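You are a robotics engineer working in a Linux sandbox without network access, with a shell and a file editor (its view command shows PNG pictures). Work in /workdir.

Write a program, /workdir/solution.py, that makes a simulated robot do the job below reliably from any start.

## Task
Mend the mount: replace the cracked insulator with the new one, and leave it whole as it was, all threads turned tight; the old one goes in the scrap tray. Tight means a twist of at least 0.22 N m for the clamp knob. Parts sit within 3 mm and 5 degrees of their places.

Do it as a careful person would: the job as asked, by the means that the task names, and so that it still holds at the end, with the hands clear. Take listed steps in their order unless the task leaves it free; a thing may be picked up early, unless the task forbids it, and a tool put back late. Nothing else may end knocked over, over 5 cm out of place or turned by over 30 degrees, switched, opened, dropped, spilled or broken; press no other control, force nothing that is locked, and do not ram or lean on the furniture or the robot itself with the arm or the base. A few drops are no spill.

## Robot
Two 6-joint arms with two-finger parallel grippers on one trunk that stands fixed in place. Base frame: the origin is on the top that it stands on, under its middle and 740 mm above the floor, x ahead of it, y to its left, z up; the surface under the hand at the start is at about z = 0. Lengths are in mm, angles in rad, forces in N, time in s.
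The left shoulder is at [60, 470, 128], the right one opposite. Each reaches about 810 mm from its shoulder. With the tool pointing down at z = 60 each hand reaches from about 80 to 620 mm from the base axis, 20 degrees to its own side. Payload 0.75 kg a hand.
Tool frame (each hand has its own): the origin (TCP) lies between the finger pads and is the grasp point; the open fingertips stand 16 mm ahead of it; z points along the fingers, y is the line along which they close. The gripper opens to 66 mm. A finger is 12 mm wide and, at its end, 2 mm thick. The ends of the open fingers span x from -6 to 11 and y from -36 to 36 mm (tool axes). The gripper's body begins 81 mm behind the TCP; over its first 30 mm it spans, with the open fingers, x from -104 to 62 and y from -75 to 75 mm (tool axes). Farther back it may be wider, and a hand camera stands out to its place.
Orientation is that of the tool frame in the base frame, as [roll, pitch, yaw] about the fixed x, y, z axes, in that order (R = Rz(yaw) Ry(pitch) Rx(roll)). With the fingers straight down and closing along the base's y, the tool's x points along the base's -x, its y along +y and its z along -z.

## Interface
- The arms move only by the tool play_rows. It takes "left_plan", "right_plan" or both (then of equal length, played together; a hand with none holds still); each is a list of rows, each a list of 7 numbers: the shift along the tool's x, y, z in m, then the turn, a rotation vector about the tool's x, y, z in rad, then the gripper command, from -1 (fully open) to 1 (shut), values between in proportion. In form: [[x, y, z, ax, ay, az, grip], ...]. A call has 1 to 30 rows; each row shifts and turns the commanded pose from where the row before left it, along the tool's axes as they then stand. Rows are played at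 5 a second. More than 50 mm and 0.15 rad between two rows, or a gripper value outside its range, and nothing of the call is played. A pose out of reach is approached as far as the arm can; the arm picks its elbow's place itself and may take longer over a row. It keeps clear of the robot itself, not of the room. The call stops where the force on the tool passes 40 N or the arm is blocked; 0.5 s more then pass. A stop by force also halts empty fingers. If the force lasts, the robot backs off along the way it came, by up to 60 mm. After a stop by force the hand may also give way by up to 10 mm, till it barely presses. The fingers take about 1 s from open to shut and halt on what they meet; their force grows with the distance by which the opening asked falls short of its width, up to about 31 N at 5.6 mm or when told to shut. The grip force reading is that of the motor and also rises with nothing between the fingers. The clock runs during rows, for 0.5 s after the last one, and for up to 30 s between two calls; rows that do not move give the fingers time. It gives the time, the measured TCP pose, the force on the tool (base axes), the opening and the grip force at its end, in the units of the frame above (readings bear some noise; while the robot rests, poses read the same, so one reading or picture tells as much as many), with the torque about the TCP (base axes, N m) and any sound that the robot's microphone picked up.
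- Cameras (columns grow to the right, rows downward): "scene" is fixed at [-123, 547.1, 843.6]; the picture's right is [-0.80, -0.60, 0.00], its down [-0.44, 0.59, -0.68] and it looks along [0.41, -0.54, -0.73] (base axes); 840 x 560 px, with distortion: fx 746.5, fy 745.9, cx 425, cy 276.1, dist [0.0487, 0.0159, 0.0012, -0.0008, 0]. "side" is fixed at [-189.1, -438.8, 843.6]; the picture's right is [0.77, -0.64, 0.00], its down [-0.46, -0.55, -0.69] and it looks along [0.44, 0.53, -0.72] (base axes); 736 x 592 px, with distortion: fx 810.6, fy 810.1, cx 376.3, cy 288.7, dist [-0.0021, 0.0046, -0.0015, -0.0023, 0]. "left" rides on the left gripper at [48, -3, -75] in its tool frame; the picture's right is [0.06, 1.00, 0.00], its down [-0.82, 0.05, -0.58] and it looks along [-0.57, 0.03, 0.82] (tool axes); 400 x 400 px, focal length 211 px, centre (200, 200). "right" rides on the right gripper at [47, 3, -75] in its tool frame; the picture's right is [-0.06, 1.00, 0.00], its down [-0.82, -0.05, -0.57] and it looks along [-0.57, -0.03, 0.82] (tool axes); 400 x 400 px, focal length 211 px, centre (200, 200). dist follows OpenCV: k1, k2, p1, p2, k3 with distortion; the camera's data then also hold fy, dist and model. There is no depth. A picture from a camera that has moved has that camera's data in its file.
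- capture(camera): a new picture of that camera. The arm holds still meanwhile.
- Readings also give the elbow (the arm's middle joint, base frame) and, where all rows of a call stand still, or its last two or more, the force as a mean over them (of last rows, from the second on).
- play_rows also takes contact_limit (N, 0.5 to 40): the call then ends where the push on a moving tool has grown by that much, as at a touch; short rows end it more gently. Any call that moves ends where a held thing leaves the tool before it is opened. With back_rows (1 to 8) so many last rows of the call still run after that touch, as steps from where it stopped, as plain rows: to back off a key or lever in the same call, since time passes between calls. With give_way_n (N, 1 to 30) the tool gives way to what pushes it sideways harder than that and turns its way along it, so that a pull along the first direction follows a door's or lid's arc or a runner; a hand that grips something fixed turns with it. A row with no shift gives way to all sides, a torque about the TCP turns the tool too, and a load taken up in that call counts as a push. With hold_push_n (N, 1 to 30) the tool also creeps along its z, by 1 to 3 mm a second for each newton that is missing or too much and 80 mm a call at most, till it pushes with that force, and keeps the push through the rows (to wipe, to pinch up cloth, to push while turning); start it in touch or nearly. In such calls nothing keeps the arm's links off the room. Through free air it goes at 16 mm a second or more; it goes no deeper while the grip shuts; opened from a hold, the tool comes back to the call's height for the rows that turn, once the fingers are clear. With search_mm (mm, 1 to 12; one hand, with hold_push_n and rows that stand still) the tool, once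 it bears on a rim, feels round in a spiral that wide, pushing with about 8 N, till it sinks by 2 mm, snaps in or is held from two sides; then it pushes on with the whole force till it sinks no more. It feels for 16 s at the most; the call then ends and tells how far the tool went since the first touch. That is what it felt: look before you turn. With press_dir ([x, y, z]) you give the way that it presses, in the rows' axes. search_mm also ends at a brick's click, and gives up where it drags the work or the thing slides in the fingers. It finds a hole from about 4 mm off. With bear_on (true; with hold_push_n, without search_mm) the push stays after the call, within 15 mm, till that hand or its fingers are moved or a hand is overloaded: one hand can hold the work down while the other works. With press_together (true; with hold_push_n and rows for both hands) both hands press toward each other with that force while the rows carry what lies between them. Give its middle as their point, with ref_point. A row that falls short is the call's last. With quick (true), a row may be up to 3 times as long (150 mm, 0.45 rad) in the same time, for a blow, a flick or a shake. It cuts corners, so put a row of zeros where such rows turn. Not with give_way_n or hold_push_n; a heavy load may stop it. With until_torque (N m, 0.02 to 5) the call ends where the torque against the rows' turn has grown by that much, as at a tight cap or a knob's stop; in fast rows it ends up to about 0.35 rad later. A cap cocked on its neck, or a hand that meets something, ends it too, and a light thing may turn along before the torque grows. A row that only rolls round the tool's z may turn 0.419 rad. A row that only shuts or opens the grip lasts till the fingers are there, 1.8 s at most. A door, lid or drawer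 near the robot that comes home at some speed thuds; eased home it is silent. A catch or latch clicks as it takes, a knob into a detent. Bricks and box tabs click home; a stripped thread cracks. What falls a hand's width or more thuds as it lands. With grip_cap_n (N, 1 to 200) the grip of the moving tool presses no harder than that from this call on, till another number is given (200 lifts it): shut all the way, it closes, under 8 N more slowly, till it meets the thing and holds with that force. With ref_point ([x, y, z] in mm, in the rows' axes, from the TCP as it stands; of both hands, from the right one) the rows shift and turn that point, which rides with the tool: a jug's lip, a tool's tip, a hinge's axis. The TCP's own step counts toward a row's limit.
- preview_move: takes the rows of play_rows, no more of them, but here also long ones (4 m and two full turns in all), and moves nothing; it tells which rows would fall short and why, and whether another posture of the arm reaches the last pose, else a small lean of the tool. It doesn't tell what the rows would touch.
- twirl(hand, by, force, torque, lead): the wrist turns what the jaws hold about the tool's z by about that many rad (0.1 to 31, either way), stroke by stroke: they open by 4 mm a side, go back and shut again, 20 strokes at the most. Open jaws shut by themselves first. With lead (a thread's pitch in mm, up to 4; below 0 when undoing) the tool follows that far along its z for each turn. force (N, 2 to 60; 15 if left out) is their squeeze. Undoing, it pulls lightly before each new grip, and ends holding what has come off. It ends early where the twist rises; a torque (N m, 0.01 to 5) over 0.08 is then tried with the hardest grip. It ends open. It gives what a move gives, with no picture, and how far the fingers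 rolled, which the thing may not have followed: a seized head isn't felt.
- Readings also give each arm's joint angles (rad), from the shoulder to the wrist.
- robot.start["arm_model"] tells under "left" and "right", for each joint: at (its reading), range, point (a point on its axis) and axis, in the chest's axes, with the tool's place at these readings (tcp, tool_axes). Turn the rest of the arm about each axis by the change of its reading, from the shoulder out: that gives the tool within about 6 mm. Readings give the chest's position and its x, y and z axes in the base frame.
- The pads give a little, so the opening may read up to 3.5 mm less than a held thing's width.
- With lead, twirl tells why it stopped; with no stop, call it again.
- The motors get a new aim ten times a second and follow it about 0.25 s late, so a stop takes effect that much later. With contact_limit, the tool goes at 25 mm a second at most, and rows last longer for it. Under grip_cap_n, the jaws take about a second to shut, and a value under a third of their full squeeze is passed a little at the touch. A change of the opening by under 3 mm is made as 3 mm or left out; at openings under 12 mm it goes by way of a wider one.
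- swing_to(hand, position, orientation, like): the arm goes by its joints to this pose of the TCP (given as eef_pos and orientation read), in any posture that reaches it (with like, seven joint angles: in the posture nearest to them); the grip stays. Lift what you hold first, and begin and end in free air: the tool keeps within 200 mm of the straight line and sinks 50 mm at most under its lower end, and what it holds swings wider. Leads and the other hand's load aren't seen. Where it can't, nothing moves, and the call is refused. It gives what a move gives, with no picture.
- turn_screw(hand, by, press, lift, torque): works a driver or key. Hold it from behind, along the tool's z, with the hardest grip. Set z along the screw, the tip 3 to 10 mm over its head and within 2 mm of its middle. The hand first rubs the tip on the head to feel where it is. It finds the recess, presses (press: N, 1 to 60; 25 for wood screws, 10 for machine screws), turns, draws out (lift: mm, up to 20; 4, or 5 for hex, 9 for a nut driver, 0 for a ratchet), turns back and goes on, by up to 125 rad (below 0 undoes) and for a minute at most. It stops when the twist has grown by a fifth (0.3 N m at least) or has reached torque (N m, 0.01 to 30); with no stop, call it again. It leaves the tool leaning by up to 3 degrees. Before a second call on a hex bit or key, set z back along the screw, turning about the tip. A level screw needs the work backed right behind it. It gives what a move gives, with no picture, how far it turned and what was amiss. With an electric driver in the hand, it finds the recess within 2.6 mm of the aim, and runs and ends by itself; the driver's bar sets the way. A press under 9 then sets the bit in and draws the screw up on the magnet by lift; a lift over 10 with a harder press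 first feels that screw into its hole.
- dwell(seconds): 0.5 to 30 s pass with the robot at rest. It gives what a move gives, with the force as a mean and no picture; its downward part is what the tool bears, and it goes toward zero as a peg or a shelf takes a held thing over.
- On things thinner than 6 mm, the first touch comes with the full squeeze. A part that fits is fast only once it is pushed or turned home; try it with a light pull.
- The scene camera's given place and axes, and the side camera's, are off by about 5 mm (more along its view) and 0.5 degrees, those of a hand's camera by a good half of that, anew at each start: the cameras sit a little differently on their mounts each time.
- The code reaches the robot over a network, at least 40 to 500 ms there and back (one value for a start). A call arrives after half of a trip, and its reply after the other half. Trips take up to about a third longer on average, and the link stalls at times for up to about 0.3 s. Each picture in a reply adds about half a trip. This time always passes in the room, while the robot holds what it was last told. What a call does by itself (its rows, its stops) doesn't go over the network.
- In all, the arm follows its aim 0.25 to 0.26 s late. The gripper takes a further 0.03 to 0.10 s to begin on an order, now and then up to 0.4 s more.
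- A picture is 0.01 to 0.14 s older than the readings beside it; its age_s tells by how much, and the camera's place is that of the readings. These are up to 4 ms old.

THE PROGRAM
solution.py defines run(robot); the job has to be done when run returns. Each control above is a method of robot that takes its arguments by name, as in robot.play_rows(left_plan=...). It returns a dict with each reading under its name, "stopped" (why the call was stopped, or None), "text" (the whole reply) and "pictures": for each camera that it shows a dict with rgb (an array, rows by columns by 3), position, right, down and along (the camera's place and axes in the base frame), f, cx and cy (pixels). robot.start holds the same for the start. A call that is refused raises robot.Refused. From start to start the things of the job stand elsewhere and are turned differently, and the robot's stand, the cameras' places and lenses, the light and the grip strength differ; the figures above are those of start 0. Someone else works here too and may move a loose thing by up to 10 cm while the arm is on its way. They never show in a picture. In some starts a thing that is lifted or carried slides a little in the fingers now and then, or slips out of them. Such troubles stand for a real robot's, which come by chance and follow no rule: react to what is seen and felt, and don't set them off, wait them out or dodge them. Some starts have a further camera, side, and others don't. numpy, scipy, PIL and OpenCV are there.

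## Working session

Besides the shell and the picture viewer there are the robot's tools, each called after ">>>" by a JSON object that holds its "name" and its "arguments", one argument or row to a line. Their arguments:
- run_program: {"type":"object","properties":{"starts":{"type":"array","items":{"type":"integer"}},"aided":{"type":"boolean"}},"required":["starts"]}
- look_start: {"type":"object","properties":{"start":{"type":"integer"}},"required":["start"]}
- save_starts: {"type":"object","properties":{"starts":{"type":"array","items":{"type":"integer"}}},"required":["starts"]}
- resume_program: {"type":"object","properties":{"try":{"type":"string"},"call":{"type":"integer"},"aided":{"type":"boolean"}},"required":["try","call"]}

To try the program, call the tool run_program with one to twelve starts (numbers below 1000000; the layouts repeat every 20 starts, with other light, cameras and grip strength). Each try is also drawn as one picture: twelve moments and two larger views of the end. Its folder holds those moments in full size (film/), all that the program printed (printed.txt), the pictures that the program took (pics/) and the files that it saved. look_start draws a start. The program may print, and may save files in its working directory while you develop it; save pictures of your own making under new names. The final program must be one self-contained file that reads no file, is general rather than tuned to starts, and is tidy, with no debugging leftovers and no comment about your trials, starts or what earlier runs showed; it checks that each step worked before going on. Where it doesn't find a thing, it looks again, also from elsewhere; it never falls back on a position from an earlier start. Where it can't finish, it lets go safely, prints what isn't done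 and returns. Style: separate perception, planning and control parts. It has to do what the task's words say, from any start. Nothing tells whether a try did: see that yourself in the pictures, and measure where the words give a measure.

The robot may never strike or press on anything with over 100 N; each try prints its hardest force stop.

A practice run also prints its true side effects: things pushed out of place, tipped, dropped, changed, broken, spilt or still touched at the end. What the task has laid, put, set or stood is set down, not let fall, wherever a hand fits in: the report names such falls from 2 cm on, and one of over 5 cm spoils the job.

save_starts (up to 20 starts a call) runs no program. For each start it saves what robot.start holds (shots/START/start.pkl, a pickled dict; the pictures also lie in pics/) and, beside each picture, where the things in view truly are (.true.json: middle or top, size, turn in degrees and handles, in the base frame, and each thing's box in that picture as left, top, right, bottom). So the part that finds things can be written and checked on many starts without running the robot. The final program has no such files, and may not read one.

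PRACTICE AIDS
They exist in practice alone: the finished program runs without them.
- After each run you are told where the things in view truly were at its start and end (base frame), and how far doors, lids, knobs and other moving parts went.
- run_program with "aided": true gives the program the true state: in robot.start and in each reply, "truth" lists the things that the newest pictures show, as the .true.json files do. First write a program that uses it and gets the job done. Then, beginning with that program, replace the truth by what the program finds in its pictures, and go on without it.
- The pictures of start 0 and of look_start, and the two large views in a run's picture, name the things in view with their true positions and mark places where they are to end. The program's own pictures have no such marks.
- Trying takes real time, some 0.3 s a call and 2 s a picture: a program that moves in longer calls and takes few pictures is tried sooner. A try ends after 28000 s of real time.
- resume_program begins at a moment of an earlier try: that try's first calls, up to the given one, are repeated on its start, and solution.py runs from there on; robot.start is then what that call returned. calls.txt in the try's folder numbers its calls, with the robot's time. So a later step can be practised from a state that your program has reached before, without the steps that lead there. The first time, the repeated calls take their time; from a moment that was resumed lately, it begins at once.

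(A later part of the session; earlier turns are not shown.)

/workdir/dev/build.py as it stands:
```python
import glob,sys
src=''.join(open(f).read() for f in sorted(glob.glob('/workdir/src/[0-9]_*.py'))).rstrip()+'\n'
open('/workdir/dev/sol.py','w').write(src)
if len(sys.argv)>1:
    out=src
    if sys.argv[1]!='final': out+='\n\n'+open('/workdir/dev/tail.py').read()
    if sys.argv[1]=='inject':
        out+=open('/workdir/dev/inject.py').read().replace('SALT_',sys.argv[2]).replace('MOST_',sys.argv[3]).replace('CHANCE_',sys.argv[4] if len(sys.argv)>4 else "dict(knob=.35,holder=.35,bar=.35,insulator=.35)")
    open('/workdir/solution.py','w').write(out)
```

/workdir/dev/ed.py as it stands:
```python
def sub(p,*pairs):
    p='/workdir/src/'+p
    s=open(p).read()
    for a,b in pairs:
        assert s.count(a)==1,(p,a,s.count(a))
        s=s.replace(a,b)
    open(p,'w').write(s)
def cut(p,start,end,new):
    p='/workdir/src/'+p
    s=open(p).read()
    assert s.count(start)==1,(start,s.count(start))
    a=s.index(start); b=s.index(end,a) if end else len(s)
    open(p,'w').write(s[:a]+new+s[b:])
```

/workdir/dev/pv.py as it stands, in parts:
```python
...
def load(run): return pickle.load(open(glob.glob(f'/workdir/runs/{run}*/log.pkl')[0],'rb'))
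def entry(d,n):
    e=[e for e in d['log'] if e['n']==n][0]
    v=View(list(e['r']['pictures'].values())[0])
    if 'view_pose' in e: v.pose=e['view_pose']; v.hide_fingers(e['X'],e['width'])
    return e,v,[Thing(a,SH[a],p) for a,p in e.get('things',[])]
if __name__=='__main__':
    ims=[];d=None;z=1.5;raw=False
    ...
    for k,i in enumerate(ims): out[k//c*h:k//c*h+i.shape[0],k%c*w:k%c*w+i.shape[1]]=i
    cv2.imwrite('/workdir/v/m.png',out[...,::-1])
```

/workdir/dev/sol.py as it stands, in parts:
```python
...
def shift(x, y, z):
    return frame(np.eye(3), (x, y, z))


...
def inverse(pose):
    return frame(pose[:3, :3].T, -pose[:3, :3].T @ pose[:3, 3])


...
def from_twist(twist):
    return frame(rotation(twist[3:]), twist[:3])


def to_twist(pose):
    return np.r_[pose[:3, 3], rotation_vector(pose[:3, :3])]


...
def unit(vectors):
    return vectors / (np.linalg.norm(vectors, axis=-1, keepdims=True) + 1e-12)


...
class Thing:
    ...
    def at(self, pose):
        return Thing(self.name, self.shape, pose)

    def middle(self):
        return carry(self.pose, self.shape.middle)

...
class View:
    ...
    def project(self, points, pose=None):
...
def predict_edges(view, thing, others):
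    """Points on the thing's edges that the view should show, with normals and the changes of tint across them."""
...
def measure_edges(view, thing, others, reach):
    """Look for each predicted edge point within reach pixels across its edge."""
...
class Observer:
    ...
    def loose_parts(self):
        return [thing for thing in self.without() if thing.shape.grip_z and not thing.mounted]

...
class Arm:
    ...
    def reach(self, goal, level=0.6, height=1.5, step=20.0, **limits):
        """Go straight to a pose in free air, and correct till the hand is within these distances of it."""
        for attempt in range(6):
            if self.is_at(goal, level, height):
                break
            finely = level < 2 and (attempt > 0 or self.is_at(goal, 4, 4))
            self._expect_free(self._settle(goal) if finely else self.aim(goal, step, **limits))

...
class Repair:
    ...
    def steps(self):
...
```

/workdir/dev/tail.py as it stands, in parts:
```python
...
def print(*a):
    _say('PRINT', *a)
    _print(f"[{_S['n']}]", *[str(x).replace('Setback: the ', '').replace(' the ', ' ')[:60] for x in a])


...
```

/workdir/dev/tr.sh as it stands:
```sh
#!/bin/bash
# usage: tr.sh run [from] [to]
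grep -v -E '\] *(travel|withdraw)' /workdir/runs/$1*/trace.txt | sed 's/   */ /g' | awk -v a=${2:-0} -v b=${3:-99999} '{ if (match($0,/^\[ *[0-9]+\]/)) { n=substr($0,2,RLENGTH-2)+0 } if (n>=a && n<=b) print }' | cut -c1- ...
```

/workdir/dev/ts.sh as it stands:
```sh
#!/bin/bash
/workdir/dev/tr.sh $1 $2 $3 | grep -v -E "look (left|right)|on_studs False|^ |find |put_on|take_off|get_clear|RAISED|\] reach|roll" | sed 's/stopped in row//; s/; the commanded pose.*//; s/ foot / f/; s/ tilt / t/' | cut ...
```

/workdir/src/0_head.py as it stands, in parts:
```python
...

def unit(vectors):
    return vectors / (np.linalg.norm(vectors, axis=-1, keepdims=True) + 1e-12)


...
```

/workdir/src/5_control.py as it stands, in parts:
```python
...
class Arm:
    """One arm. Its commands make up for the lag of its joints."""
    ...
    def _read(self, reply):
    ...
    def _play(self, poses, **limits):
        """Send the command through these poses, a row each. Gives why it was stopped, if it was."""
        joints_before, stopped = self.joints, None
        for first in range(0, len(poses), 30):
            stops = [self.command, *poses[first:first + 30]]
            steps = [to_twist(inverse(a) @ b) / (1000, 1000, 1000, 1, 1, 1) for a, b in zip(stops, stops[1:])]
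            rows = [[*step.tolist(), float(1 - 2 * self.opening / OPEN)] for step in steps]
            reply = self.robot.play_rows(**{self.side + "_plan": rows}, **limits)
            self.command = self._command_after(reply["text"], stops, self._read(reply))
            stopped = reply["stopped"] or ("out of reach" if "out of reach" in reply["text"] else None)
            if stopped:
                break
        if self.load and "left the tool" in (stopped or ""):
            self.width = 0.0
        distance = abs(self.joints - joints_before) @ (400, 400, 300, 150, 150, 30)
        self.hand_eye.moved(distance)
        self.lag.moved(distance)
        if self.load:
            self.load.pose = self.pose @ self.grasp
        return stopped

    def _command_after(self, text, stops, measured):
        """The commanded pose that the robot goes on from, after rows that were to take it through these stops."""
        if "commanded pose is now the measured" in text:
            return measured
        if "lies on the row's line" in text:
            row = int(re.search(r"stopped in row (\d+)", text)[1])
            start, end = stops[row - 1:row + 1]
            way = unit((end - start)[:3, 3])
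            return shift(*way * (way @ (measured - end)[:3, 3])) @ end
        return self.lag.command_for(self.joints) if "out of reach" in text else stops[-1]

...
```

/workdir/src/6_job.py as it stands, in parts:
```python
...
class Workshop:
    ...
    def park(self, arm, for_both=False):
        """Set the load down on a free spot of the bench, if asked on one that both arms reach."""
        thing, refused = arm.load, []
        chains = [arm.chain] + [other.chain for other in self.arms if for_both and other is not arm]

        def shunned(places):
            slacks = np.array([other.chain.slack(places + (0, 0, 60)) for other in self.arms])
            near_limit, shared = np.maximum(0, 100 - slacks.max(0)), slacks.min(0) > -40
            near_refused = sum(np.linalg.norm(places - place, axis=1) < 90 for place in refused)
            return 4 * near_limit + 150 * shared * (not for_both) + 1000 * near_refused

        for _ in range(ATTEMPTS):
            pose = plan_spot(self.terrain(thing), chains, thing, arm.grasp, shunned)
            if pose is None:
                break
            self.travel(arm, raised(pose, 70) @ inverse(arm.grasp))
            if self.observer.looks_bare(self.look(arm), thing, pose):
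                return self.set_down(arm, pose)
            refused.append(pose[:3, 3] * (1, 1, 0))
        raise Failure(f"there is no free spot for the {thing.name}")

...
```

```bash
cd /workdir/dev && python - <<'E'
from pv import *
d=load('021_start1'); e=[e for e in d['log'] if e['n']==288][0]
print([l for l in e['r']['text'].split('\n') if 'reach' in l], np.array(e['kw']['left_plan'])[:,:6].sum(0), e['r']['left_joint angles'], [k for k in e['r']])
import glob
for r in sorted(glob.glob('/workdir/runs/0*/log.pkl')):
    try: d=pickle.load(open(r,'rb'))
    except Exception: continue
    if not isinstance(d,dict) or 'log' not in d: continue
    for e in d['log']:
        for l in e['r'].get('text','').split('\n'):
            if 'reach' in l or 'short' in l: print(r[-22:],e['n'],l)
E
```

```text
['left hand out of reach, approached as far as the arm can: row 3 (row 3: joint 5 at its end (1 is at the shoulder); short by 8.0 mm and 0.0 rad)'] [-0.01858256  0.00332819 -0.01747503 -0.01244729 -0.01181185  0.00803875] [0.953, 1.07, 0.0, 0.457, -0.346, 2.192, 2.531] ['stopped', 'text', 'time', 'left_eef_pos', 'left_orientation', 'left_wrist_force', 'left_torque', 'left_width', 'left_grip_force', 'left_joint angles', 'left_elbow', 'left hand out of reach, approached as far as the arm can', 'right_eef_pos', 'right_orientation', 'right_wrist_force', 'right_torque', 'right_width', 'right_grip_force', 'right_joint angles', 'right_elbow', "left joints allow a turn about the tool's z of", 'chest position', 'chest axes', 'truth', 'pictures']Traceback (most recent call last):
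  File "<stdin>", line 11, in <module>
KeyError: 'n'
```

```bash
cd /workdir/dev && python - <<'E'
from ed import *
sub('5_control.py',('''            start, end = stops[row - 1:row + 1]
            way = unit((end - start)[:3, 3])
            return shift(*way * (way @ (measured - end)[:3, 3])) @ end
''','''            steps = np.diff(stops[:row + 1], axis=0)[:, :3, 3]
            way = unit(next((step for step in steps[::-1] if abs(step).max() > 1e-3), steps[-1]))
            return shift(*way * (way @ (measured - stops[row])[:3, 3])) @ stops[row]
'''))
E
python build.py; python - <<'E'
from pv import *
def replay(run,side,rule):
    d=load(run); out=[]
    class R: start=d['start']
    arm=Arm(R,side)
    for e in d['log']:
        if e['kind']!='play_rows' or side+'_plan' not in e['kw']: continue
        stops=[arm.command]
        for r in e['kw'][side+'_plan']: stops.append(stops[-1]@from_twist(np.array(r[:6])*(1e3,1e3,1e3,1,1,1)))
        m=arm._read(e['r']); arm.command=arm._command_after(e['r']['text'],stops,m)
        if 'reach' in e['r']['text']:
            if rule=='req': arm.command=stops[-1]
            if rule=='short':
                w=unit((stops[-1]-stops[0])[:3,3]); arm.command=shift(*-8*w)@stops[-1]
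        out.append((e['n'],*(arm.command-m)[:3,3],*np.degrees(to_twist(inverse(m)@arm.command)[3:])))
    return np.array(out)
for rule in ('meas','req','short'):
    o=replay('021_start1','left',rule)
    print(rule,*[o[(o[:,0]>a)&(o[:,0]<b),1:].mean(0).round(1) for a,b in ((215,275),(292,348),(351,390))])
o=replay('022_start24','left','')
print(*[o[(o[:,0]>a)&(o[:,0]<b),1:].mean(0).round(1) for a,b in ((180,268),(280,440),(455,508))])
E
```

```text
meas [ 0.3  0.9  2.3 -0.1  0.4  0.2] [-0.6  0.1 -9.5  0.   0.6 -0. ] [ 1.1 -0.6  1.8 -0.2 -0.3  0.2]
req [ 0.3  0.9  2.3 -0.1  0.4  0.2] [ 1.8 -0.5 11.4 -0.1  0.5  0.4] [ 1.1 -0.6  1.8 -0.2 -0.3  0.2]
short [ 0.3  0.9  2.3 -0.1  0.4  0.2] [ 3.  -1.6  3.5 -0.1  0.5  0.4] [ 1.1 -0.6  1.8 -0.2 -0.3  0.2]
[-2.8 -1.5  1.1  0.3 -0.2 -0.3] [-5.3 -1.7 -0.1  0.7  1.   0.6] [-7.   0.4 -2.1 -0.8 -1.6  0.5]
```

```bash
cd /workdir/dev && python - <<'E'
from ed import *
sub('6_job.py',
('''        """Set the load down on a free spot of the bench, if asked on one that both arms reach."""
        thing, refused = arm.load, []
''','''        """Set the load down on a free spot of the bench, if asked on one that both arms reach.

        A heavy part is not taken over the small ones if that can be helped.
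        """
        thing, refused = arm.load, []
        small = [other.middle() for other in self.observer.loose_parts() if other.shape.is_round and not thing.shape.is_round]
'''),
('''            return 4 * near_limit + 150 * shared * (not for_both) + 1000 * near_refused
''','''            passed_over = sum(np.clip(130 - distance_to_ways(place, thing.middle(), places), 0, 70) for place in small)
            return 4 * near_limit + 150 * shared * (not for_both) + 1000 * near_refused + 2 * passed_over
'''))
sub('0_head.py',('''def unit(vectors):''','''def distance_to_ways(point, start, ends):
    """Level distance of a point from each straight way between a start and these ends."""
    offset, ways = (point - start)[:2], (ends - start)[:, :2]
    shares = np.clip(ways @ offset / ((ways ** 2).sum(1) + 1e-9), 0, 1)
    return np.linalg.norm(offset - shares[:, None] * ways, axis=1)


def unit(vectors):'''))
E
cd /workdir && python dev/build.py inject 23 3 "dict(holder=.5,bar=.5,insulator=.4,knob=.05)" && python -c "import solution" && rm -f trace.txt
```

```text
(no output)
```

>>> {"name": "run_program", "arguments": {
  "starts": [28,29,30,31,32,33,34,35,36,37],
  "aided": true
}}

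```text
start 28: the program ran to its end; ended at 1445 s after 610 calls; force stops 0; side effects: none; picture: runs/023_start28/film.png
truly, at the start (base frame, mm): insulator middle [119.0, 227.0, 23.0], turned 108.0 degrees; insulator middle [230.0, -5.0, 38.0], turned -90.0 degrees; copper feed bar middle [230.0, 50.0, 64.0], turned -90.0 degrees; electrode holder middle [230.0, 50.0, 79.0], turned -90.0 degrees; clamp knob middle [230.0, 105.0, 94.0], turned -90.0 degrees; clamp knob middle [230.0, -5.0, 94.0], turned -90.0 degrees; cracked insulator middle [230.0, 105.0, 38.0], turned -90.0 degrees; scrap tray top [98.0, -186.0, 4.0], turned -111.0 degrees; leaflet middle [503.0, 126.0, 133.0], turned -91.0 degrees
truly, at the end (base frame, mm): insulator middle [231.0, 104.0, 38.0], turned -123.0 degrees; insulator middle [230.0, -5.0, 38.0], turned -90.0 degrees; copper feed bar middle [230.0, 50.0, 64.0], turned -90.0 degrees; electrode holder middle [229.0, 51.0, 79.0], turned -90.0 degrees; clamp knob middle [230.0, 105.0, 94.0], turned -18.0 degrees; clamp knob middle [230.0, -5.0, 94.0], turned -21.0 degrees; cracked insulator middle [97.0, -184.0, 27.0], turned -73.0 degrees; scrap tray top [98.0, -186.0, 4.0], turned -111.0 degrees; scrap tray middle [98.0, -186.0, 18.0], turned -111.0 degrees
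[160] DROP feed bar row 8
[161] feed bar slipped out of fingers.
[205] cracked insulator is not where it was.
[265] DROP new insulator row 8
[266] new insulator slipped out of fingers.
[350] DROP new insulator row 4
[351] new insulator slipped out of fingers.
[539] The right knob is tight: wrist read 0.40 N m.
[606] The left knob is tight: wrist read 0.56 N m.
[610] The mount is mended, and cracked insulator is in scrap tray.
[610] calls 610 cpu 204

start 29: the program ran to its end; ended at 1395 s after 575 calls; force stops 0; side effects: none; picture: runs/023_start29/film.png
truly, at the start (base frame, mm): insulator middle [313.0, 165.0, 23.0], turned 49.0 degrees; insulator middle [280.0, -55.0, 38.0], turned -90.0 degrees; copper feed bar middle [280.0, 0.0, 64.0], turned -90.0 degrees; electrode holder middle [280.0, 0.0, 79.0], turned -90.0 degrees; clamp knob middle [280.0, 55.0, 94.0], turned -90.0 degrees; clamp knob middle [280.0, -55.0, 94.0], turned -90.0 degrees; cracked insulator middle [280.0, 55.0, 38.0], turned -90.0 degrees; scrap tray top [215.0, -196.0, 4.0], turned -105.0 degrees; leaflet middle [481.0, 77.0, 133.0], turned -87.0 degrees; scrap tray middle [215.0, -196.0, 18.0], turned -105.0 degrees
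truly, at the end (base frame, mm): insulator middle [280.0, 54.0, 38.0], turned 64.0 degrees; insulator middle [280.0, -55.0, 38.0], turned -90.0 degrees; copper feed bar middle [279.0, -1.0, 64.0], turned -90.0 degrees; electrode holder middle [280.0, 0.0, 79.0], turned -90.0 degrees; clamp knob middle [280.0, 55.0, 94.0], turned 4.0 degrees; clamp knob middle [280.0, -55.0, 94.0], turned 18.0 degrees; cracked insulator middle [245.0, -188.0, 27.0], turned -116.0 degrees; scrap tray top [222.0, -195.0, 4.0], turned -107.0 degrees; scrap tray middle [222.0, -195.0, 18.0], turned -107.0 degrees
[132] DROP holder row 0
[133] holder slipped out of fingers.
[214] DROP cracked insulator row 1
[215] cracked insulator slipped out of fingers.
[235] cracked insulator leaves fingers less room than it seemed.
[248] cracked insulator slipped out of fingers.
[315] cracked insulator leaves fingers less room than it seemed.
[320] cracked insulator leaves fingers less room than it seemed.
[352] DROP cracked insulator row 4
[353] cracked insulator slipped out of fingers.
[512] The right knob is tight: wrist read 0.42 N m.
[571] The left knob is tight: wrist read 0.44 N m.
[575] The mount is mended, and cracked insulator is in scrap tray.
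[575] calls 575 cpu 177

start 30: the program ran to its end; ended at 1482 s after 661 calls; force stops 0; side effects: none; picture: runs/023_start30/film.png
truly, at the start (base frame, mm): insulator middle [161.0, 177.0, 23.0], turned 114.0 degrees; insulator middle [280.0, 45.0, 38.0], turned -90.0 degrees; copper feed bar middle [280.0, 100.0, 64.0], turned -90.0 degrees; electrode holder middle [280.0, 100.0, 79.0], turned -90.0 degrees; clamp knob middle [280.0, 155.0, 94.0], turned -90.0 degrees; clamp knob middle [280.0, 45.0, 94.0], turned -90.0 degrees; cracked insulator middle [280.0, 155.0, 38.0], turned -90.0 degrees; scrap tray top [137.0, -99.0, 4.0], turned -79.0 degrees; scrap tray middle [137.0, -99.0, 18.0], turned -79.0 degrees; leaflet middle [591.0, 156.0, 133.0], turned -101.0 degrees
truly, at the end (base frame, mm): insulator middle [279.0, 155.0, 38.0], turned 54.0 degrees; insulator middle [280.0, 45.0, 38.0], turned -90.0 degrees; copper feed bar middle [280.0, 100.0, 64.0], turned -90.0 degrees; electrode holder middle [281.0, 100.0, 79.0], turned -90.0 degrees; clamp knob middle [280.0, 45.0, 94.0], turned 18.0 degrees; clamp knob middle [280.0, 155.0, 94.0], turned -178.0 degrees; cracked insulator middle [136.0, -102.0, 27.0], turned 60.0 degrees; scrap tray top [137.0, -98.0, 4.0], turned -79.0 degrees
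[154] left knob does not rest as it was put.
[171] left knob leaves fingers less room than it seemed.
[181] left knob is not where it was.
[232] left knob does not rest as it was put.
[257] left knob is not where it was.
[349] DROP holder row 4
[350] holder slipped out of fingers.
[588] The right knob is tight: wrist read 0.41 N m.
[657] The left knob is tight: wrist read 0.42 N m.
[661] The mount is mended, and cracked insulator is in scrap tray.
[661] calls 661 cpu 196

start 31: the program ran to its end; ended at 384 s after 153 calls; force stops 0; side effects: none; picture: runs/023_start31/film.png
truly, at the start (base frame, mm): insulator middle [209.0, 40.0, 23.0], turned -113.0 degrees; insulator middle [280.0, 45.0, 38.0], turned -90.0 degrees; copper feed bar middle [280.0, 100.0, 64.0], turned -90.0 degrees; electrode holder middle [280.0, 100.0, 79.0], turned -90.0 degrees; clamp knob middle [280.0, 155.0, 94.0], turned -90.0 degrees; clamp knob middle [280.0, 45.0, 94.0], turned -90.0 degrees; cracked insulator middle [280.0, 155.0, 38.0], turned -90.0 degrees; scrap tray top [260.0, -155.0, 4.0], turned -93.0 degrees; leaflet middle [504.0, 198.0, 133.0], turned -105.0 degrees; scrap tray middle [260.0, -155.0, 18.0], turned -93.0 degrees
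truly, at the end (base frame, mm): insulator middle [209.0, 39.0, 23.0], turned -113.0 degrees; insulator middle [280.0, 45.0, 38.0], turned -90.0 degrees; copper feed bar middle [280.0, 100.0, 64.0], turned -90.0 degrees; electrode holder middle [227.0, 109.0, 36.0], turned -81.0 degrees; clamp knob middle [275.0, 262.0, 12.0], turned 158.0 degrees; clamp knob middle [167.0, 131.0, 12.0], turned -164.0 degrees; cracked insulator middle [280.0, 155.0, 38.0], turned -90.0 degrees; scrap tray top [260.0, -155.0, 4.0], turned -93.0 degrees; leaflet middle [504.0, 198.0, 133.0], turned -105.0 degrees; scrap tray middle [260.0, -155.0, 18.0], turned -93.0 degrees
[135] DROP holder row 1
[136] holder slipped out of fingers.
[150] Stopped: holder lies where fingers cannot get at it. Not don
[153] calls 153 cpu 126

start 32: the program ran to its end; ended at 1019 s after 450 calls; force stops 0; side effects: none; picture: runs/023_start32/film.png
truly, at the start (base frame, mm): insulator middle [230.0, 204.0, 23.0], turned 124.0 degrees; insulator middle [230.0, -5.0, 38.0], turned -90.0 degrees; copper feed bar middle [230.0, 50.0, 64.0], turned -90.0 degrees; electrode holder middle [230.0, 50.0, 79.0], turned -90.0 degrees; clamp knob middle [230.0, 105.0, 94.0], turned -90.0 degrees; clamp knob middle [230.0, -5.0, 94.0], turned -90.0 degrees; cracked insulator middle [230.0, 105.0, 38.0], turned -90.0 degrees; scrap tray top [85.0, -188.0, 4.0], turned -80.0 degrees; leaflet middle [542.0, 32.0, 133.0], turned -89.0 degrees; scrap tray middle [85.0, -188.0, 18.0], turned -80.0 degrees
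truly, at the end (base frame, mm): insulator middle [230.0, 105.0, 38.0], turned 129.0 degrees; insulator middle [230.0, -5.0, 38.0], turned -90.0 degrees; copper feed bar middle [229.0, 51.0, 64.0], turned -90.0 degrees; electrode holder middle [230.0, 51.0, 79.0], turned -90.0 degrees; clamp knob middle [230.0, 105.0, 94.0], turned 23.0 degrees; clamp knob middle [230.0, -5.0, 94.0], turned 123.0 degrees; cracked insulator middle [83.0, -191.0, 27.0], turned 46.0 degrees; scrap tray top [85.0, -186.0, 4.0], turned -80.0 degrees
[134] DROP holder row 8
[135] holder slipped out of fingers.
[386] The right knob is tight: wrist read 0.43 N m.
[446] The left knob is tight: wrist read 0.50 N m.
[450] The mount is mended, and cracked insulator is in scrap tray.
[450] calls 450 cpu 77

start 33: the program ran to its end; ended at 1561 s after 707 calls; force stops 0; side effects: none; picture: runs/023_start33/film.png
truly, at the start (base frame, mm): insulator middle [150.0, 115.0, 23.0], turned -133.0 degrees; insulator middle [230.0, -5.0, 38.0], turned -90.0 degrees; copper feed bar middle [230.0, 50.0, 64.0], turned -90.0 degrees; electrode holder middle [230.0, 50.0, 79.0], turned -90.0 degrees; clamp knob middle [230.0, 105.0, 94.0], turned -90.0 degrees; clamp knob middle [230.0, -5.0, 94.0], turned -90.0 degrees; cracked insulator middle [230.0, 105.0, 38.0], turned -90.0 degrees; scrap tray top [162.0, -154.0, 4.0], turned -116.0 degrees; leaflet middle [481.0, -45.0, 133.0], turned -85.0 degrees; scrap tray middle [162.0, -154.0, 18.0], turned -116.0 degrees
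truly, at the end (base frame, mm): insulator middle [230.0, 105.0, 38.0], turned -178.0 degrees; insulator middle [230.0, -5.0, 38.0], turned -90.0 degrees; copper feed bar middle [229.0, 50.0, 64.0], turned -90.0 degrees; electrode holder middle [229.0, 49.0, 79.0], turned -90.0 degrees; clamp knob middle [230.0, 105.0, 94.0], turned 3.0 degrees; clamp knob middle [230.0, -5.0, 94.0], turned -17.0 degrees; cracked insulator middle [162.0, -155.0, 27.0], turned -60.0 degrees; scrap tray top [162.0, -153.0, 4.0], turned -116.0 degrees; scrap tray middle [162.0, -153.0, 18.0], turned -116.0 degrees
[182] DROP cracked insulator row 12
[183] cracked insulator slipped out of fingers.
[258] DROP cracked insulator row 11
[259] cracked insulator slipped out of fingers.
[299] cracked insulator does not rest as it was put.
[348] DROP cracked insulator row 1
[349] cracked insulator slipped out of fingers.
[379] cracked insulator leaves fingers less room than it seemed.
[640] The right knob is tight: wrist read 0.43 N m.
[703] The left knob is tight: wrist read 0.42 N m.
[707] The mount is mended, and cracked insulator is in scrap tray.
[707] calls 707 cpu 222

start 34: the program ran to its end; ended at 877 s after 434 calls; force stops 0; side effects: none; picture: runs/023_start34/film.png
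truly, at the start (base frame, mm): insulator middle [54.0, 194.0, 23.0], turned -74.0 degrees; insulator middle [230.0, -5.0, 38.0], turned -90.0 degrees; copper feed bar middle [230.0, 50.0, 64.0], turned -90.0 degrees; electrode holder middle [230.0, 50.0, 79.0], turned -90.0 degrees; clamp knob middle [230.0, 105.0, 94.0], turned -90.0 degrees; clamp knob middle [230.0, -5.0, 94.0], turned -90.0 degrees; cracked insulator middle [230.0, 105.0, 38.0], turned -90.0 degrees; scrap tray top [189.0, -200.0, 4.0], turned -100.0 degrees; leaflet middle [440.0, -52.0, 133.0], turned -84.0 degrees; scrap tray middle [189.0, -200.0, 18.0], turned -100.0 degrees
truly, at the end (base frame, mm): insulator middle [230.0, 105.0, 38.0], turned -114.0 degrees; insulator middle [230.0, -5.0, 38.0], turned -90.0 degrees; copper feed bar middle [230.0, 49.0, 64.0], turned -90.0 degrees; electrode holder middle [231.0, 49.0, 79.0], turned -90.0 degrees; clamp knob middle [230.0, 105.0, 94.0], turned 1.0 degrees; clamp knob middle [230.0, -5.0, 94.0], turned 0.0 degrees; cracked insulator middle [189.0, -200.0, 27.0], turned -120.0 degrees; scrap tray top [189.0, -200.0, 4.0], turned -100.0 degrees; scrap tray middle [189.0, -200.0, 18.0], turned -100.0 degrees
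[215] DROP new insulator row 9
[216] new insulator slipped out of fingers.
[333] The right knob is tight: wrist read 0.45 N m.
[430] The left knob is tight: wrist read 0.46 N m.
[434] The mount is mended, and cracked insulator is in scrap tray.
[434] calls 434 cpu 67

start 35: the program ran to its end; ended at 1147 s after 523 calls; force stops 0; side effects: none; picture: runs/023_start35/film.png
truly, at the start (base frame, mm): insulator middle [259.0, 218.0, 23.0], turned -23.0 degrees; insulator middle [280.0, -55.0, 38.0], turned -90.0 degrees; copper feed bar middle [280.0, 0.0, 64.0], turned -90.0 degrees; electrode holder middle [280.0, 0.0, 79.0], turned -90.0 degrees; clamp knob middle [280.0, 55.0, 94.0], turned -90.0 degrees; clamp knob middle [280.0, -55.0, 94.0], turned -90.0 degrees; cracked insulator middle [280.0, 55.0, 38.0], turned -90.0 degrees; scrap tray top [299.0, -201.0, 4.0], turned -94.0 degrees; leaflet middle [514.0, -103.0, 133.0], turned -90.0 degrees; scrap tray middle [299.0, -201.0, 18.0], turned -94.0 degrees
truly, at the end (base frame, mm): insulator middle [280.0, 56.0, 38.0], turned 24.0 degrees; insulator middle [280.0, -55.0, 38.0], turned -90.0 degrees; copper feed bar middle [281.0, 0.0, 64.0], turned -90.0 degrees; electrode holder middle [280.0, 0.0, 79.0], turned -90.0 degrees; clamp knob middle [280.0, 55.0, 94.0], turned 14.0 degrees; clamp knob middle [280.0, -55.0, 94.0], turned -30.0 degrees; cracked insulator middle [300.0, -201.0, 27.0], turned -104.0 degrees; scrap tray top [300.0, -200.0, 4.0], turned -94.0 degrees; scrap tray middle [300.0, -200.0, 18.0], turned -94.0 degrees
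[154] DROP feed bar row 2
[155] feed bar slipped out of fingers.
[228] DROP new insulator row 5
[229] new insulator slipped out of fingers.
[326] DROP holder row 1
[327] holder slipped out of fingers.
[424] The right knob is tight: wrist read 0.44 N m.
[446] left knob slipped out of fingers.
[519] The left knob is tight: wrist read 0.54 N m.
[523] The mount is mended, and cracked insulator is in scrap tray.
[523] calls 523 cpu 113

start 36: the program ran to its end; ended at 815 s after 275 calls; force stops 0; side effects: mount knob on the floor; picture: runs/023_start36/film.png
truly, at the start (base frame, mm): insulator middle [17.0, 242.0, 23.0], turned -141.0 degrees; insulator middle [180.0, 45.0, 38.0], turned -90.0 degrees; copper feed bar middle [180.0, 100.0, 64.0], turned -90.0 degrees; electrode holder middle [180.0, 100.0, 79.0], turned -90.0 degrees; clamp knob middle [180.0, 155.0, 94.0], turned -90.0 degrees; clamp knob middle [180.0, 45.0, 94.0], turned -90.0 degrees; cracked insulator middle [180.0, 155.0, 38.0], turned -90.0 degrees; scrap tray top [121.0, -241.0, 4.0], turned -63.0 degrees; leaflet middle [462.0, 69.0, 133.0], turned -74.0 degrees; scrap tray middle [121.0, -241.0, 18.0], turned -63.0 degrees
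truly, at the end (base frame, mm): insulator middle [17.0, 242.0, 23.0], turned -141.0 degrees; insulator middle [180.0, 45.0, 38.0], turned -90.0 degrees; copper feed bar middle [180.0, 100.0, 64.0], turned -90.0 degrees; electrode holder middle [180.0, 100.0, 79.0], turned -90.0 degrees; clamp knob middle [583.0, 1184.0, -724.0], turned -170.0 degrees; clamp knob middle [76.0, 150.0, 12.0], turned -161.0 degrees; cracked insulator middle [180.0, 155.0, 38.0], turned -90.0 degrees; scrap tray top [121.0, -241.0, 4.0], turned -63.0 degrees; scrap tray middle [121.0, -241.0, 18.0], turned -63.0 degrees
[120] DROP left knob row 9
[121] left knob slipped out of fingers.
[138] left knob is not where it was.
[154] left knob is not where it was.
[169] left knob is not where it was.
[185] left knob is not where it was.
[202] left knob is not where it was.
[217] left knob is not where it was.
[233] left knob is not where it was.
[249] left knob is not where it was.
[271] left knob is not where it was.
[271] Stopped: left knob is not where it was. Not done: take off l
[275] calls 275 cpu 377

start 37: the program ran to its end; ended at 854 s after 440 calls; force stops 0; side effects: none; picture: runs/023_start37/film.png
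truly, at the start (base frame, mm): insulator middle [212.0, 207.0, 23.0], turned -90.0 degrees; insulator middle [230.0, -5.0, 38.0], turned -90.0 degrees; copper feed bar middle [230.0, 50.0, 64.0], turned -90.0 degrees; electrode holder middle [230.0, 50.0, 79.0], turned -90.0 degrees; clamp knob middle [230.0, 105.0, 94.0], turned -90.0 degrees; clamp knob middle [230.0, -5.0, 94.0], turned -90.0 degrees; cracked insulator middle [230.0, 105.0, 38.0], turned -90.0 degrees; scrap tray top [112.0, -220.0, 4.0], turned -78.0 degrees; leaflet middle [434.0, 178.0, 133.0], turned -104.0 degrees; scrap tray middle [112.0, -220.0, 18.0], turned -78.0 degrees
truly, at the end (base frame, mm): insulator middle [230.0, 105.0, 38.0], turned -90.0 degrees; insulator middle [230.0, -5.0, 38.0], turned -90.0 degrees; copper feed bar middle [231.0, 51.0, 64.0], turned -90.0 degrees; electrode holder middle [230.0, 50.0, 79.0], turned -90.0 degrees; clamp knob middle [230.0, 105.0, 94.0], turned -34.0 degrees; clamp knob middle [230.0, -5.0, 94.0], turned -144.0 degrees; cracked insulator middle [113.0, -220.0, 27.0], turned 61.0 degrees; scrap tray top [112.0, -219.0, 4.0], turned -78.0 degrees; leaflet middle [434.0, 178.0, 133.0], turned -104.0 degrees; scrap tray middle [112.0, -219.0, 18.0], turned -78.0 degrees
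[151] DROP feed bar row 4
[152] feed bar slipped out of fingers.
[249] DROP feed bar row 0
[250] feed bar slipped out of fingers.
[376] The right knob is tight: wrist read 0.40 N m.
[436] The left knob is tight: wrist read 0.40 N m.
[440] The mount is mended, and cracked insulator is in scrap tray.
[440] calls 440 cpu 71
```

```bash
cd /workdir/dev && ./tr.sh 023_start30 136 186 | grep -v "on_studs False\|RAISED" | cut -c1-190; echo; ./ts.sh 023_start35 436 462 190
```

```text
[139] reach (277.8 150.0 110.4 yaw 150 lean 180.0) n=4 e 0.3 0.0 0.1 | -0.1 0.1 0.2 F 2 -2 4 w 52.0
[141] roll 5.40 (278.8 150.7 111.6 yaw 99 lean 179.9) F -1 1 -1 T [-0.08, -0.16, -0.01] w 35.4
[142] press (278.8 150.7 115.6 yaw 99 lean 179.9) e -0.4 0.6 -0.4 | 0.3 0.4 0.1 F -1 1 -8 w 35.4
[143] press (278.8 150.7 118.6 yaw 99 lean 179.9) e -0.0 -0.4 -0.3 | 0.3 0.3 0.1 F -0 1 -7 w 35.4
[145] look left (277.7 150.3 141.1 yaw 99 lean 178.7) mount 1.00/78 d -0.0 0.1 0.2 | -0.2 0.0 -0.0
 knob 0.80/40 d -0.1 0.6 -0.7 | 0.0 0.0 -0.0 grasp -0.6 -0.1 22.5 at (277.4 151.3 118.6 yaw 0 lean 1.2) TRUE 276.8 150.0 foot 119.0 tilt 1 yaw -41.0
[145] park left
[147] look left (275.3 256.5 93.8 yaw -60 lean 179.5) mount 1.00/27 d 1.8 -2.1 -0.1 | -0.0 0.1 -0.0
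 knob 0.75/39 d 0.0 -0.3 0.6 | 0.6 0.1 -0.0 grasp -0.3 -0.0 21.9 at (275.5 256.2 71.9 yaw -159 lean 1.0) TRUE 275.2 256.0 foot 72.0 tilt 0 yaw 160.0
[147] set_down left (278.0 256.0 0.0 yaw -159 lean 0.0)
[150] press (278.0 256.1 19.4 yaw -60 lean 179.4) e 1.8 -0.2 2.2 | -0.2 -0.1 -0.5 F 0 -1 20 w 35.4
[154] look left (281.1 260.0 69.6 yaw -61 lean 179.7) mount 0.95/86 d 0.4 -1.5 -1.7 | 0.1 -0.1 -0.1
[154] confirm False knob 0.52/32 d 0.0 -1.4 0.5 | 0.1 -0.0 0.0 (280.5 256.7 -0.5 yaw -160 lean 0.4) TRUE 280.2 256.0 foot 0.0 tilt 0 yaw 160.0
[154] PRINT Setback: the left knob does not rest as it was put.
[154] get_clear
[157] take_off left knob
[157] find left knob
[159] look left (301.2 206.3 159.3 yaw -48 lean 179.7) mount 0.99/147 d 0.1 1.0 0.9 | -0.0 0.0 -0.0
[159] confirm True knob 1.00/31 d 1.1 1.3 0.1 | 0.0 0.0 0.0 (373.7 124.6 0.1 yaw 89 lean 0.0) TRUE 372.9 123.5 foot 0.0 tilt 0 yaw 45.0
[161] look left (122.0 278.4 159.6 yaw -72 lean 179.8) mount 0.96/91 d 1.0 -1.8 -0.9 | 0.1 -0.1 -0.1
[161] confirm True insulator 0.97/71 d -1.1 -0.2 -0.1 | -0.1 0.2 -0.0 (157.2 171.1 -0.1 yaw 0 lean 0.2) TRUE 158.7 171.3 foot 0.0 tilt 0 yaw 114.0
[161] locate left knob
[163] look left (177.9 353.2 199.6 yaw -44 lean 179.3) mount 0.96/96 d 0.3 -0.6 -0.6 | -0.0 0.0 -0.0
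[163] spot left knob True (280.0 257.8 0.0 yaw -180 lean 0.0) TRUE 280.2 256.0 foot 0.0 tilt 0 yaw 160.0
[165] look left (200.7 336.1 161.9 yaw -44 lean 179.8) mount 0.95/90 d 0.7 -0.4 -0.7 | 0.1 -0.0 0.0
[167] look left (221.4 163.4 160.0 yaw 56 lean 179.5) mount 0.99/91 d -0.3 2.0 -0.7 | 0.3 -0.1 -0.1
[167] EXAMINE left knob True (292.2 260.3 7.9 yaw 106 lean 52.1) middle [283.1 257.6 15.3] TRUE 280.2 256.0 foot 0.0 tilt 0 yaw 160.0
[167] pick left left knob
[167] GRIP (66.0, '(278.5 256.3 27.0 yaw -164 lean 157.9)')
[171] look left (278.9 257.4 81.0 yaw -164 lean 157.9) mount 1.00/79 d -1.5 -1.0 0.7 | -0.1 0.0 -0.2
[171] confirm True knob 0.63/31 d -2.1 0.1 0.6 | -1.2 5.6 4.4 (291.2 262.2 8.3 yaw -67 lean 51.0) TRUE 280.2 256.0 foot 0.0 tilt 0 yaw 160.0
[171] PRINT Setback: the left knob leaves the fingers less room than it seemed.
[171] get_clear
[174] take_off left knob
[174] pick left left knob
[174] GRIP (66.0, '(281.4 258.0 28.5 yaw -157 lean 174.0)')
[178] look left (281.9 257.9 81.9 yaw -157 lean 174.0) mount 1.00/86 d 0.1 -0.6 0.1 | -0.0 -0.1 0.0
[178] confirm True knob 0.56/28 d -0.6 1.7 1.1 | -2.8 2.6 2.1 (291.2 262.9 9.9 yaw -63 lean 49.4) TRUE 280.2 256.0 foot 0.0 tilt 0 yaw 160.0
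[181] look left (282.2 257.9 34.0 yaw -154 lean 175.9) mount 0.98/64 d 0.1 -0.4 -0.2 | 0.1 -0.1 -0.0
[181] confirm False knob 0.51/38 d -2.3 -0.4 -0.9 | -2.0 6.5 4.7 (291.2 262.9 9.9 yaw -63 lean 49.4) TRUE 280.2 256.0 foot 0.0 tilt 0 yaw 160.0
[181] PRINT Setback: the left knob is not where it was.
[181] get_clear
[184] take_off left knob
[184] find left knob
[186] look left (298.4 206.7 158.6 yaw -48 lean 179.9) mount 0.99/149 d 1.0 0.5 0.2 | -0.0 -0.2 -0.0
[186] confirm True knob 0.97/30 d 0.4 0.1 0.1 | 0.0 -0.0 0.0 (373.6 125.0 0.1 yaw 89 lean 0.0) TRUE 372.9 123.5 foot 0.0 tilt 0 yaw 45.0

[444] press (281.3 48.8 125.5 yaw 93 lean 172.9) e -1.1 -0.2 2.5 | 0.0 0.4 -0.2 F 3 -11 6 w 34.6
[446] !!  22 (left hand): the held thing left the tool
[446] PRINT Setback: the left knob slipped out of the fingers.
[450] screw_on left knob
[450] locate left knob
[452] on_studs True knob 1.00/29 d -0.3 -0.1 1.3 | 0.0 -0.0 -0.0 (281.1 54.7 87.6 yaw 0 lean 0.0) TRUE 281.1 54.7 f88.0 t0 yaw 25.0
[452] unscrew left left knob
[459] press (280.0 54.9 115.3 yaw 92 lean 179.7) e -0.0 -0.0 -0.8 | -0.1 -0.0 0.1 F -1 1 -6 w 36.0
[460] press (280.0 54.9 118.3 yaw 92 lean 179.7) e -0.0 -0.4 -2.1 | -0.1 -0.1 0.1 F -0 1 -6 w 36.0
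[461] press (280.0 54.9 121.3 yaw 92 lean 179.7) e 0.1 -0.1 -1.0 | -0.1 -0.1 -0.0 F -1 1 -6 w 36.0
```

```bash
cd /workdir/dev && ./tr.sh 023_start35 426 445 | grep -v "RAISED" | cut -c1-170 | tail -22; cat > kv.py <<'E'
from pv import *
# usage: kv.py run n name ... : crops round a thing, raw and with edges
def crop(run,n,name,pose=None,z=4,r=45):
    e,v,T=entry(load(run),n); t=[t for t in T if t.name==name][0]
    if pose is not None: t=t.at(pose)
    c=v.project(t.middle()[None])[0].astype(int).clip(r,400-r)
    a=np.clip(255*(e['r']['pictures'][e['side']]['rgb']/255.)**0.6,0,255).astype(np.uint8)
    a=cv2.resize(a,None,fx=z,fy=z,interpolation=cv2.INTER_CUBIC); b=a.copy()
    oth=[o for o in T if o.name!=name]
    p,px,nn,ch=predict_edges(v,t,oth)
    for q in px: cv2.circle(b,tuple(((q+.5)*z).astype(int).tolist()),1,(0,255,0),-1)
    for q in measure_edges(v,t,oth,4).pixels: cv2.circle(b,tuple(((q+.5)*z).astype(int).tolist()),1,(255,0,0),-1)
    s=np.s_[(c[1]-r)*z:(c[1]+r)*z,(c[0]-r)*z:(c[0]+r)*z]
    return np.vstack([a[s],b[s]])
if __name__=='__main__':
    a=sys.argv[1:]; cv2.imwrite('/workdir/v/m.png',np.hstack([crop(a[k],int(a[k+1]),a[k+2].replace('_',' '),z=3,r=52) for k in range(0,len(a),3)])[...,::-1])
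E
python kv.py 023_start30 154 left_knob 023_start30 165 left_knob 023_start30 167 left_knob 023_start30 147 left_knob
```

```text
[428] look left (192.6 137.7 70.4 yaw -62 lean 179.8) mount 0.98/121 d 1.3 -0.8 -0.6 | -0.2 0.0 -0.0
[428] confirm True knob 0.79/45 d 0.6 -0.7 1.2 | -0.0 0.0 0.0 (193.0 136.9 1.2 yaw -152 lean 0.0) TRUE 194.7 135.1 foot 0.0 tilt 0 yaw 165.0
[431] look left (192.5 136.7 25.7 yaw -62 lean 179.8) mount 0.99/131 d 0.7 -0.1 -0.1 | 0.0 0.1 -0.1
[431] confirm True knob 0.81/69 d 0.3 -1.2 1.8 | 0.1 0.1 -0.0 (192.2 137.8 1.8 yaw -152 lean 0.1) TRUE 194.7 135.1 foot 0.0 tilt 0 yaw 165.0
[436] look left (191.8 140.0 47.0 yaw -62 lean 179.9) mount 0.99/80 d -0.0 -0.2 0.1 | -0.0 -0.0 -0.0
 knob 0.85/41 d -0.3 1.5 -0.0 | -0.2 -0.1 -0.0 grasp -2.1 0.3 21.9 at (193.0 138.3 25.2 yaw -152 lean 0.2) TRUE 194.6 136.1 foot 23.0 tilt 0 yaw 164.0
[440] look left (281.4 50.8 143.4 yaw 93 lean 180.0) mount 1.00/85 d -0.2 1.2 -0.2 | 0.1 0.0 0.0
 knob 0.87/41 d 0.4 -0.9 -15.9 | -6.9 0.0 -0.0 grasp -1.1 -0.1 37.8 at (281.4 52.0 105.6 yaw 3 lean 7.1) TRUE 282.1 53.7 foot 103.0 tilt 4 yaw -42.0
[442] reach (281.3 48.8 130.8 yaw 93 lean 172.9) n=2 e -0.4 -0.2 -0.7 | 0.1 -0.2 -0.0 F -1 5 1 w 34.6
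[443] look left (281.9 48.4 130.3 yaw 93 lean 172.7) mount 1.00/89 d 0.1 0.6 -0.4 | -0.0 -0.0 0.0
 knob 0.87/41 d 0.1 0.1 -0.1 | 0.0 -0.0 -0.0 grasp -1.2 -0.1 37.9 at (281.9 54.3 92.9 yaw 3 lean 0.2) TRUE 282.1 54.7 foot 90.0 tilt 4 yaw -42.0
[444] press (281.3 48.8 125.5 yaw 93 lean 172.9) e -1.1 -0.2 2.5 | 0.0 0.4 -0.2 F 3 -11 6 w 34.6
[445] look left (281.0 48.7 127.9 yaw 93 lean 172.9) mount 1.00/86 d -0.0 -0.1 0.1 | -0.0 -0.0 0.0
 knob 0.89/42 d -0.1 -0.0 -0.3 | -0.0 -0.1 -0.0 grasp -1.1 -0.0 38.2 at (280.6 54.6 90.2 yaw 3 lean 0.3) TRUE 281.1 54.7 foot 89.0 tilt 0 yaw -42.0
```

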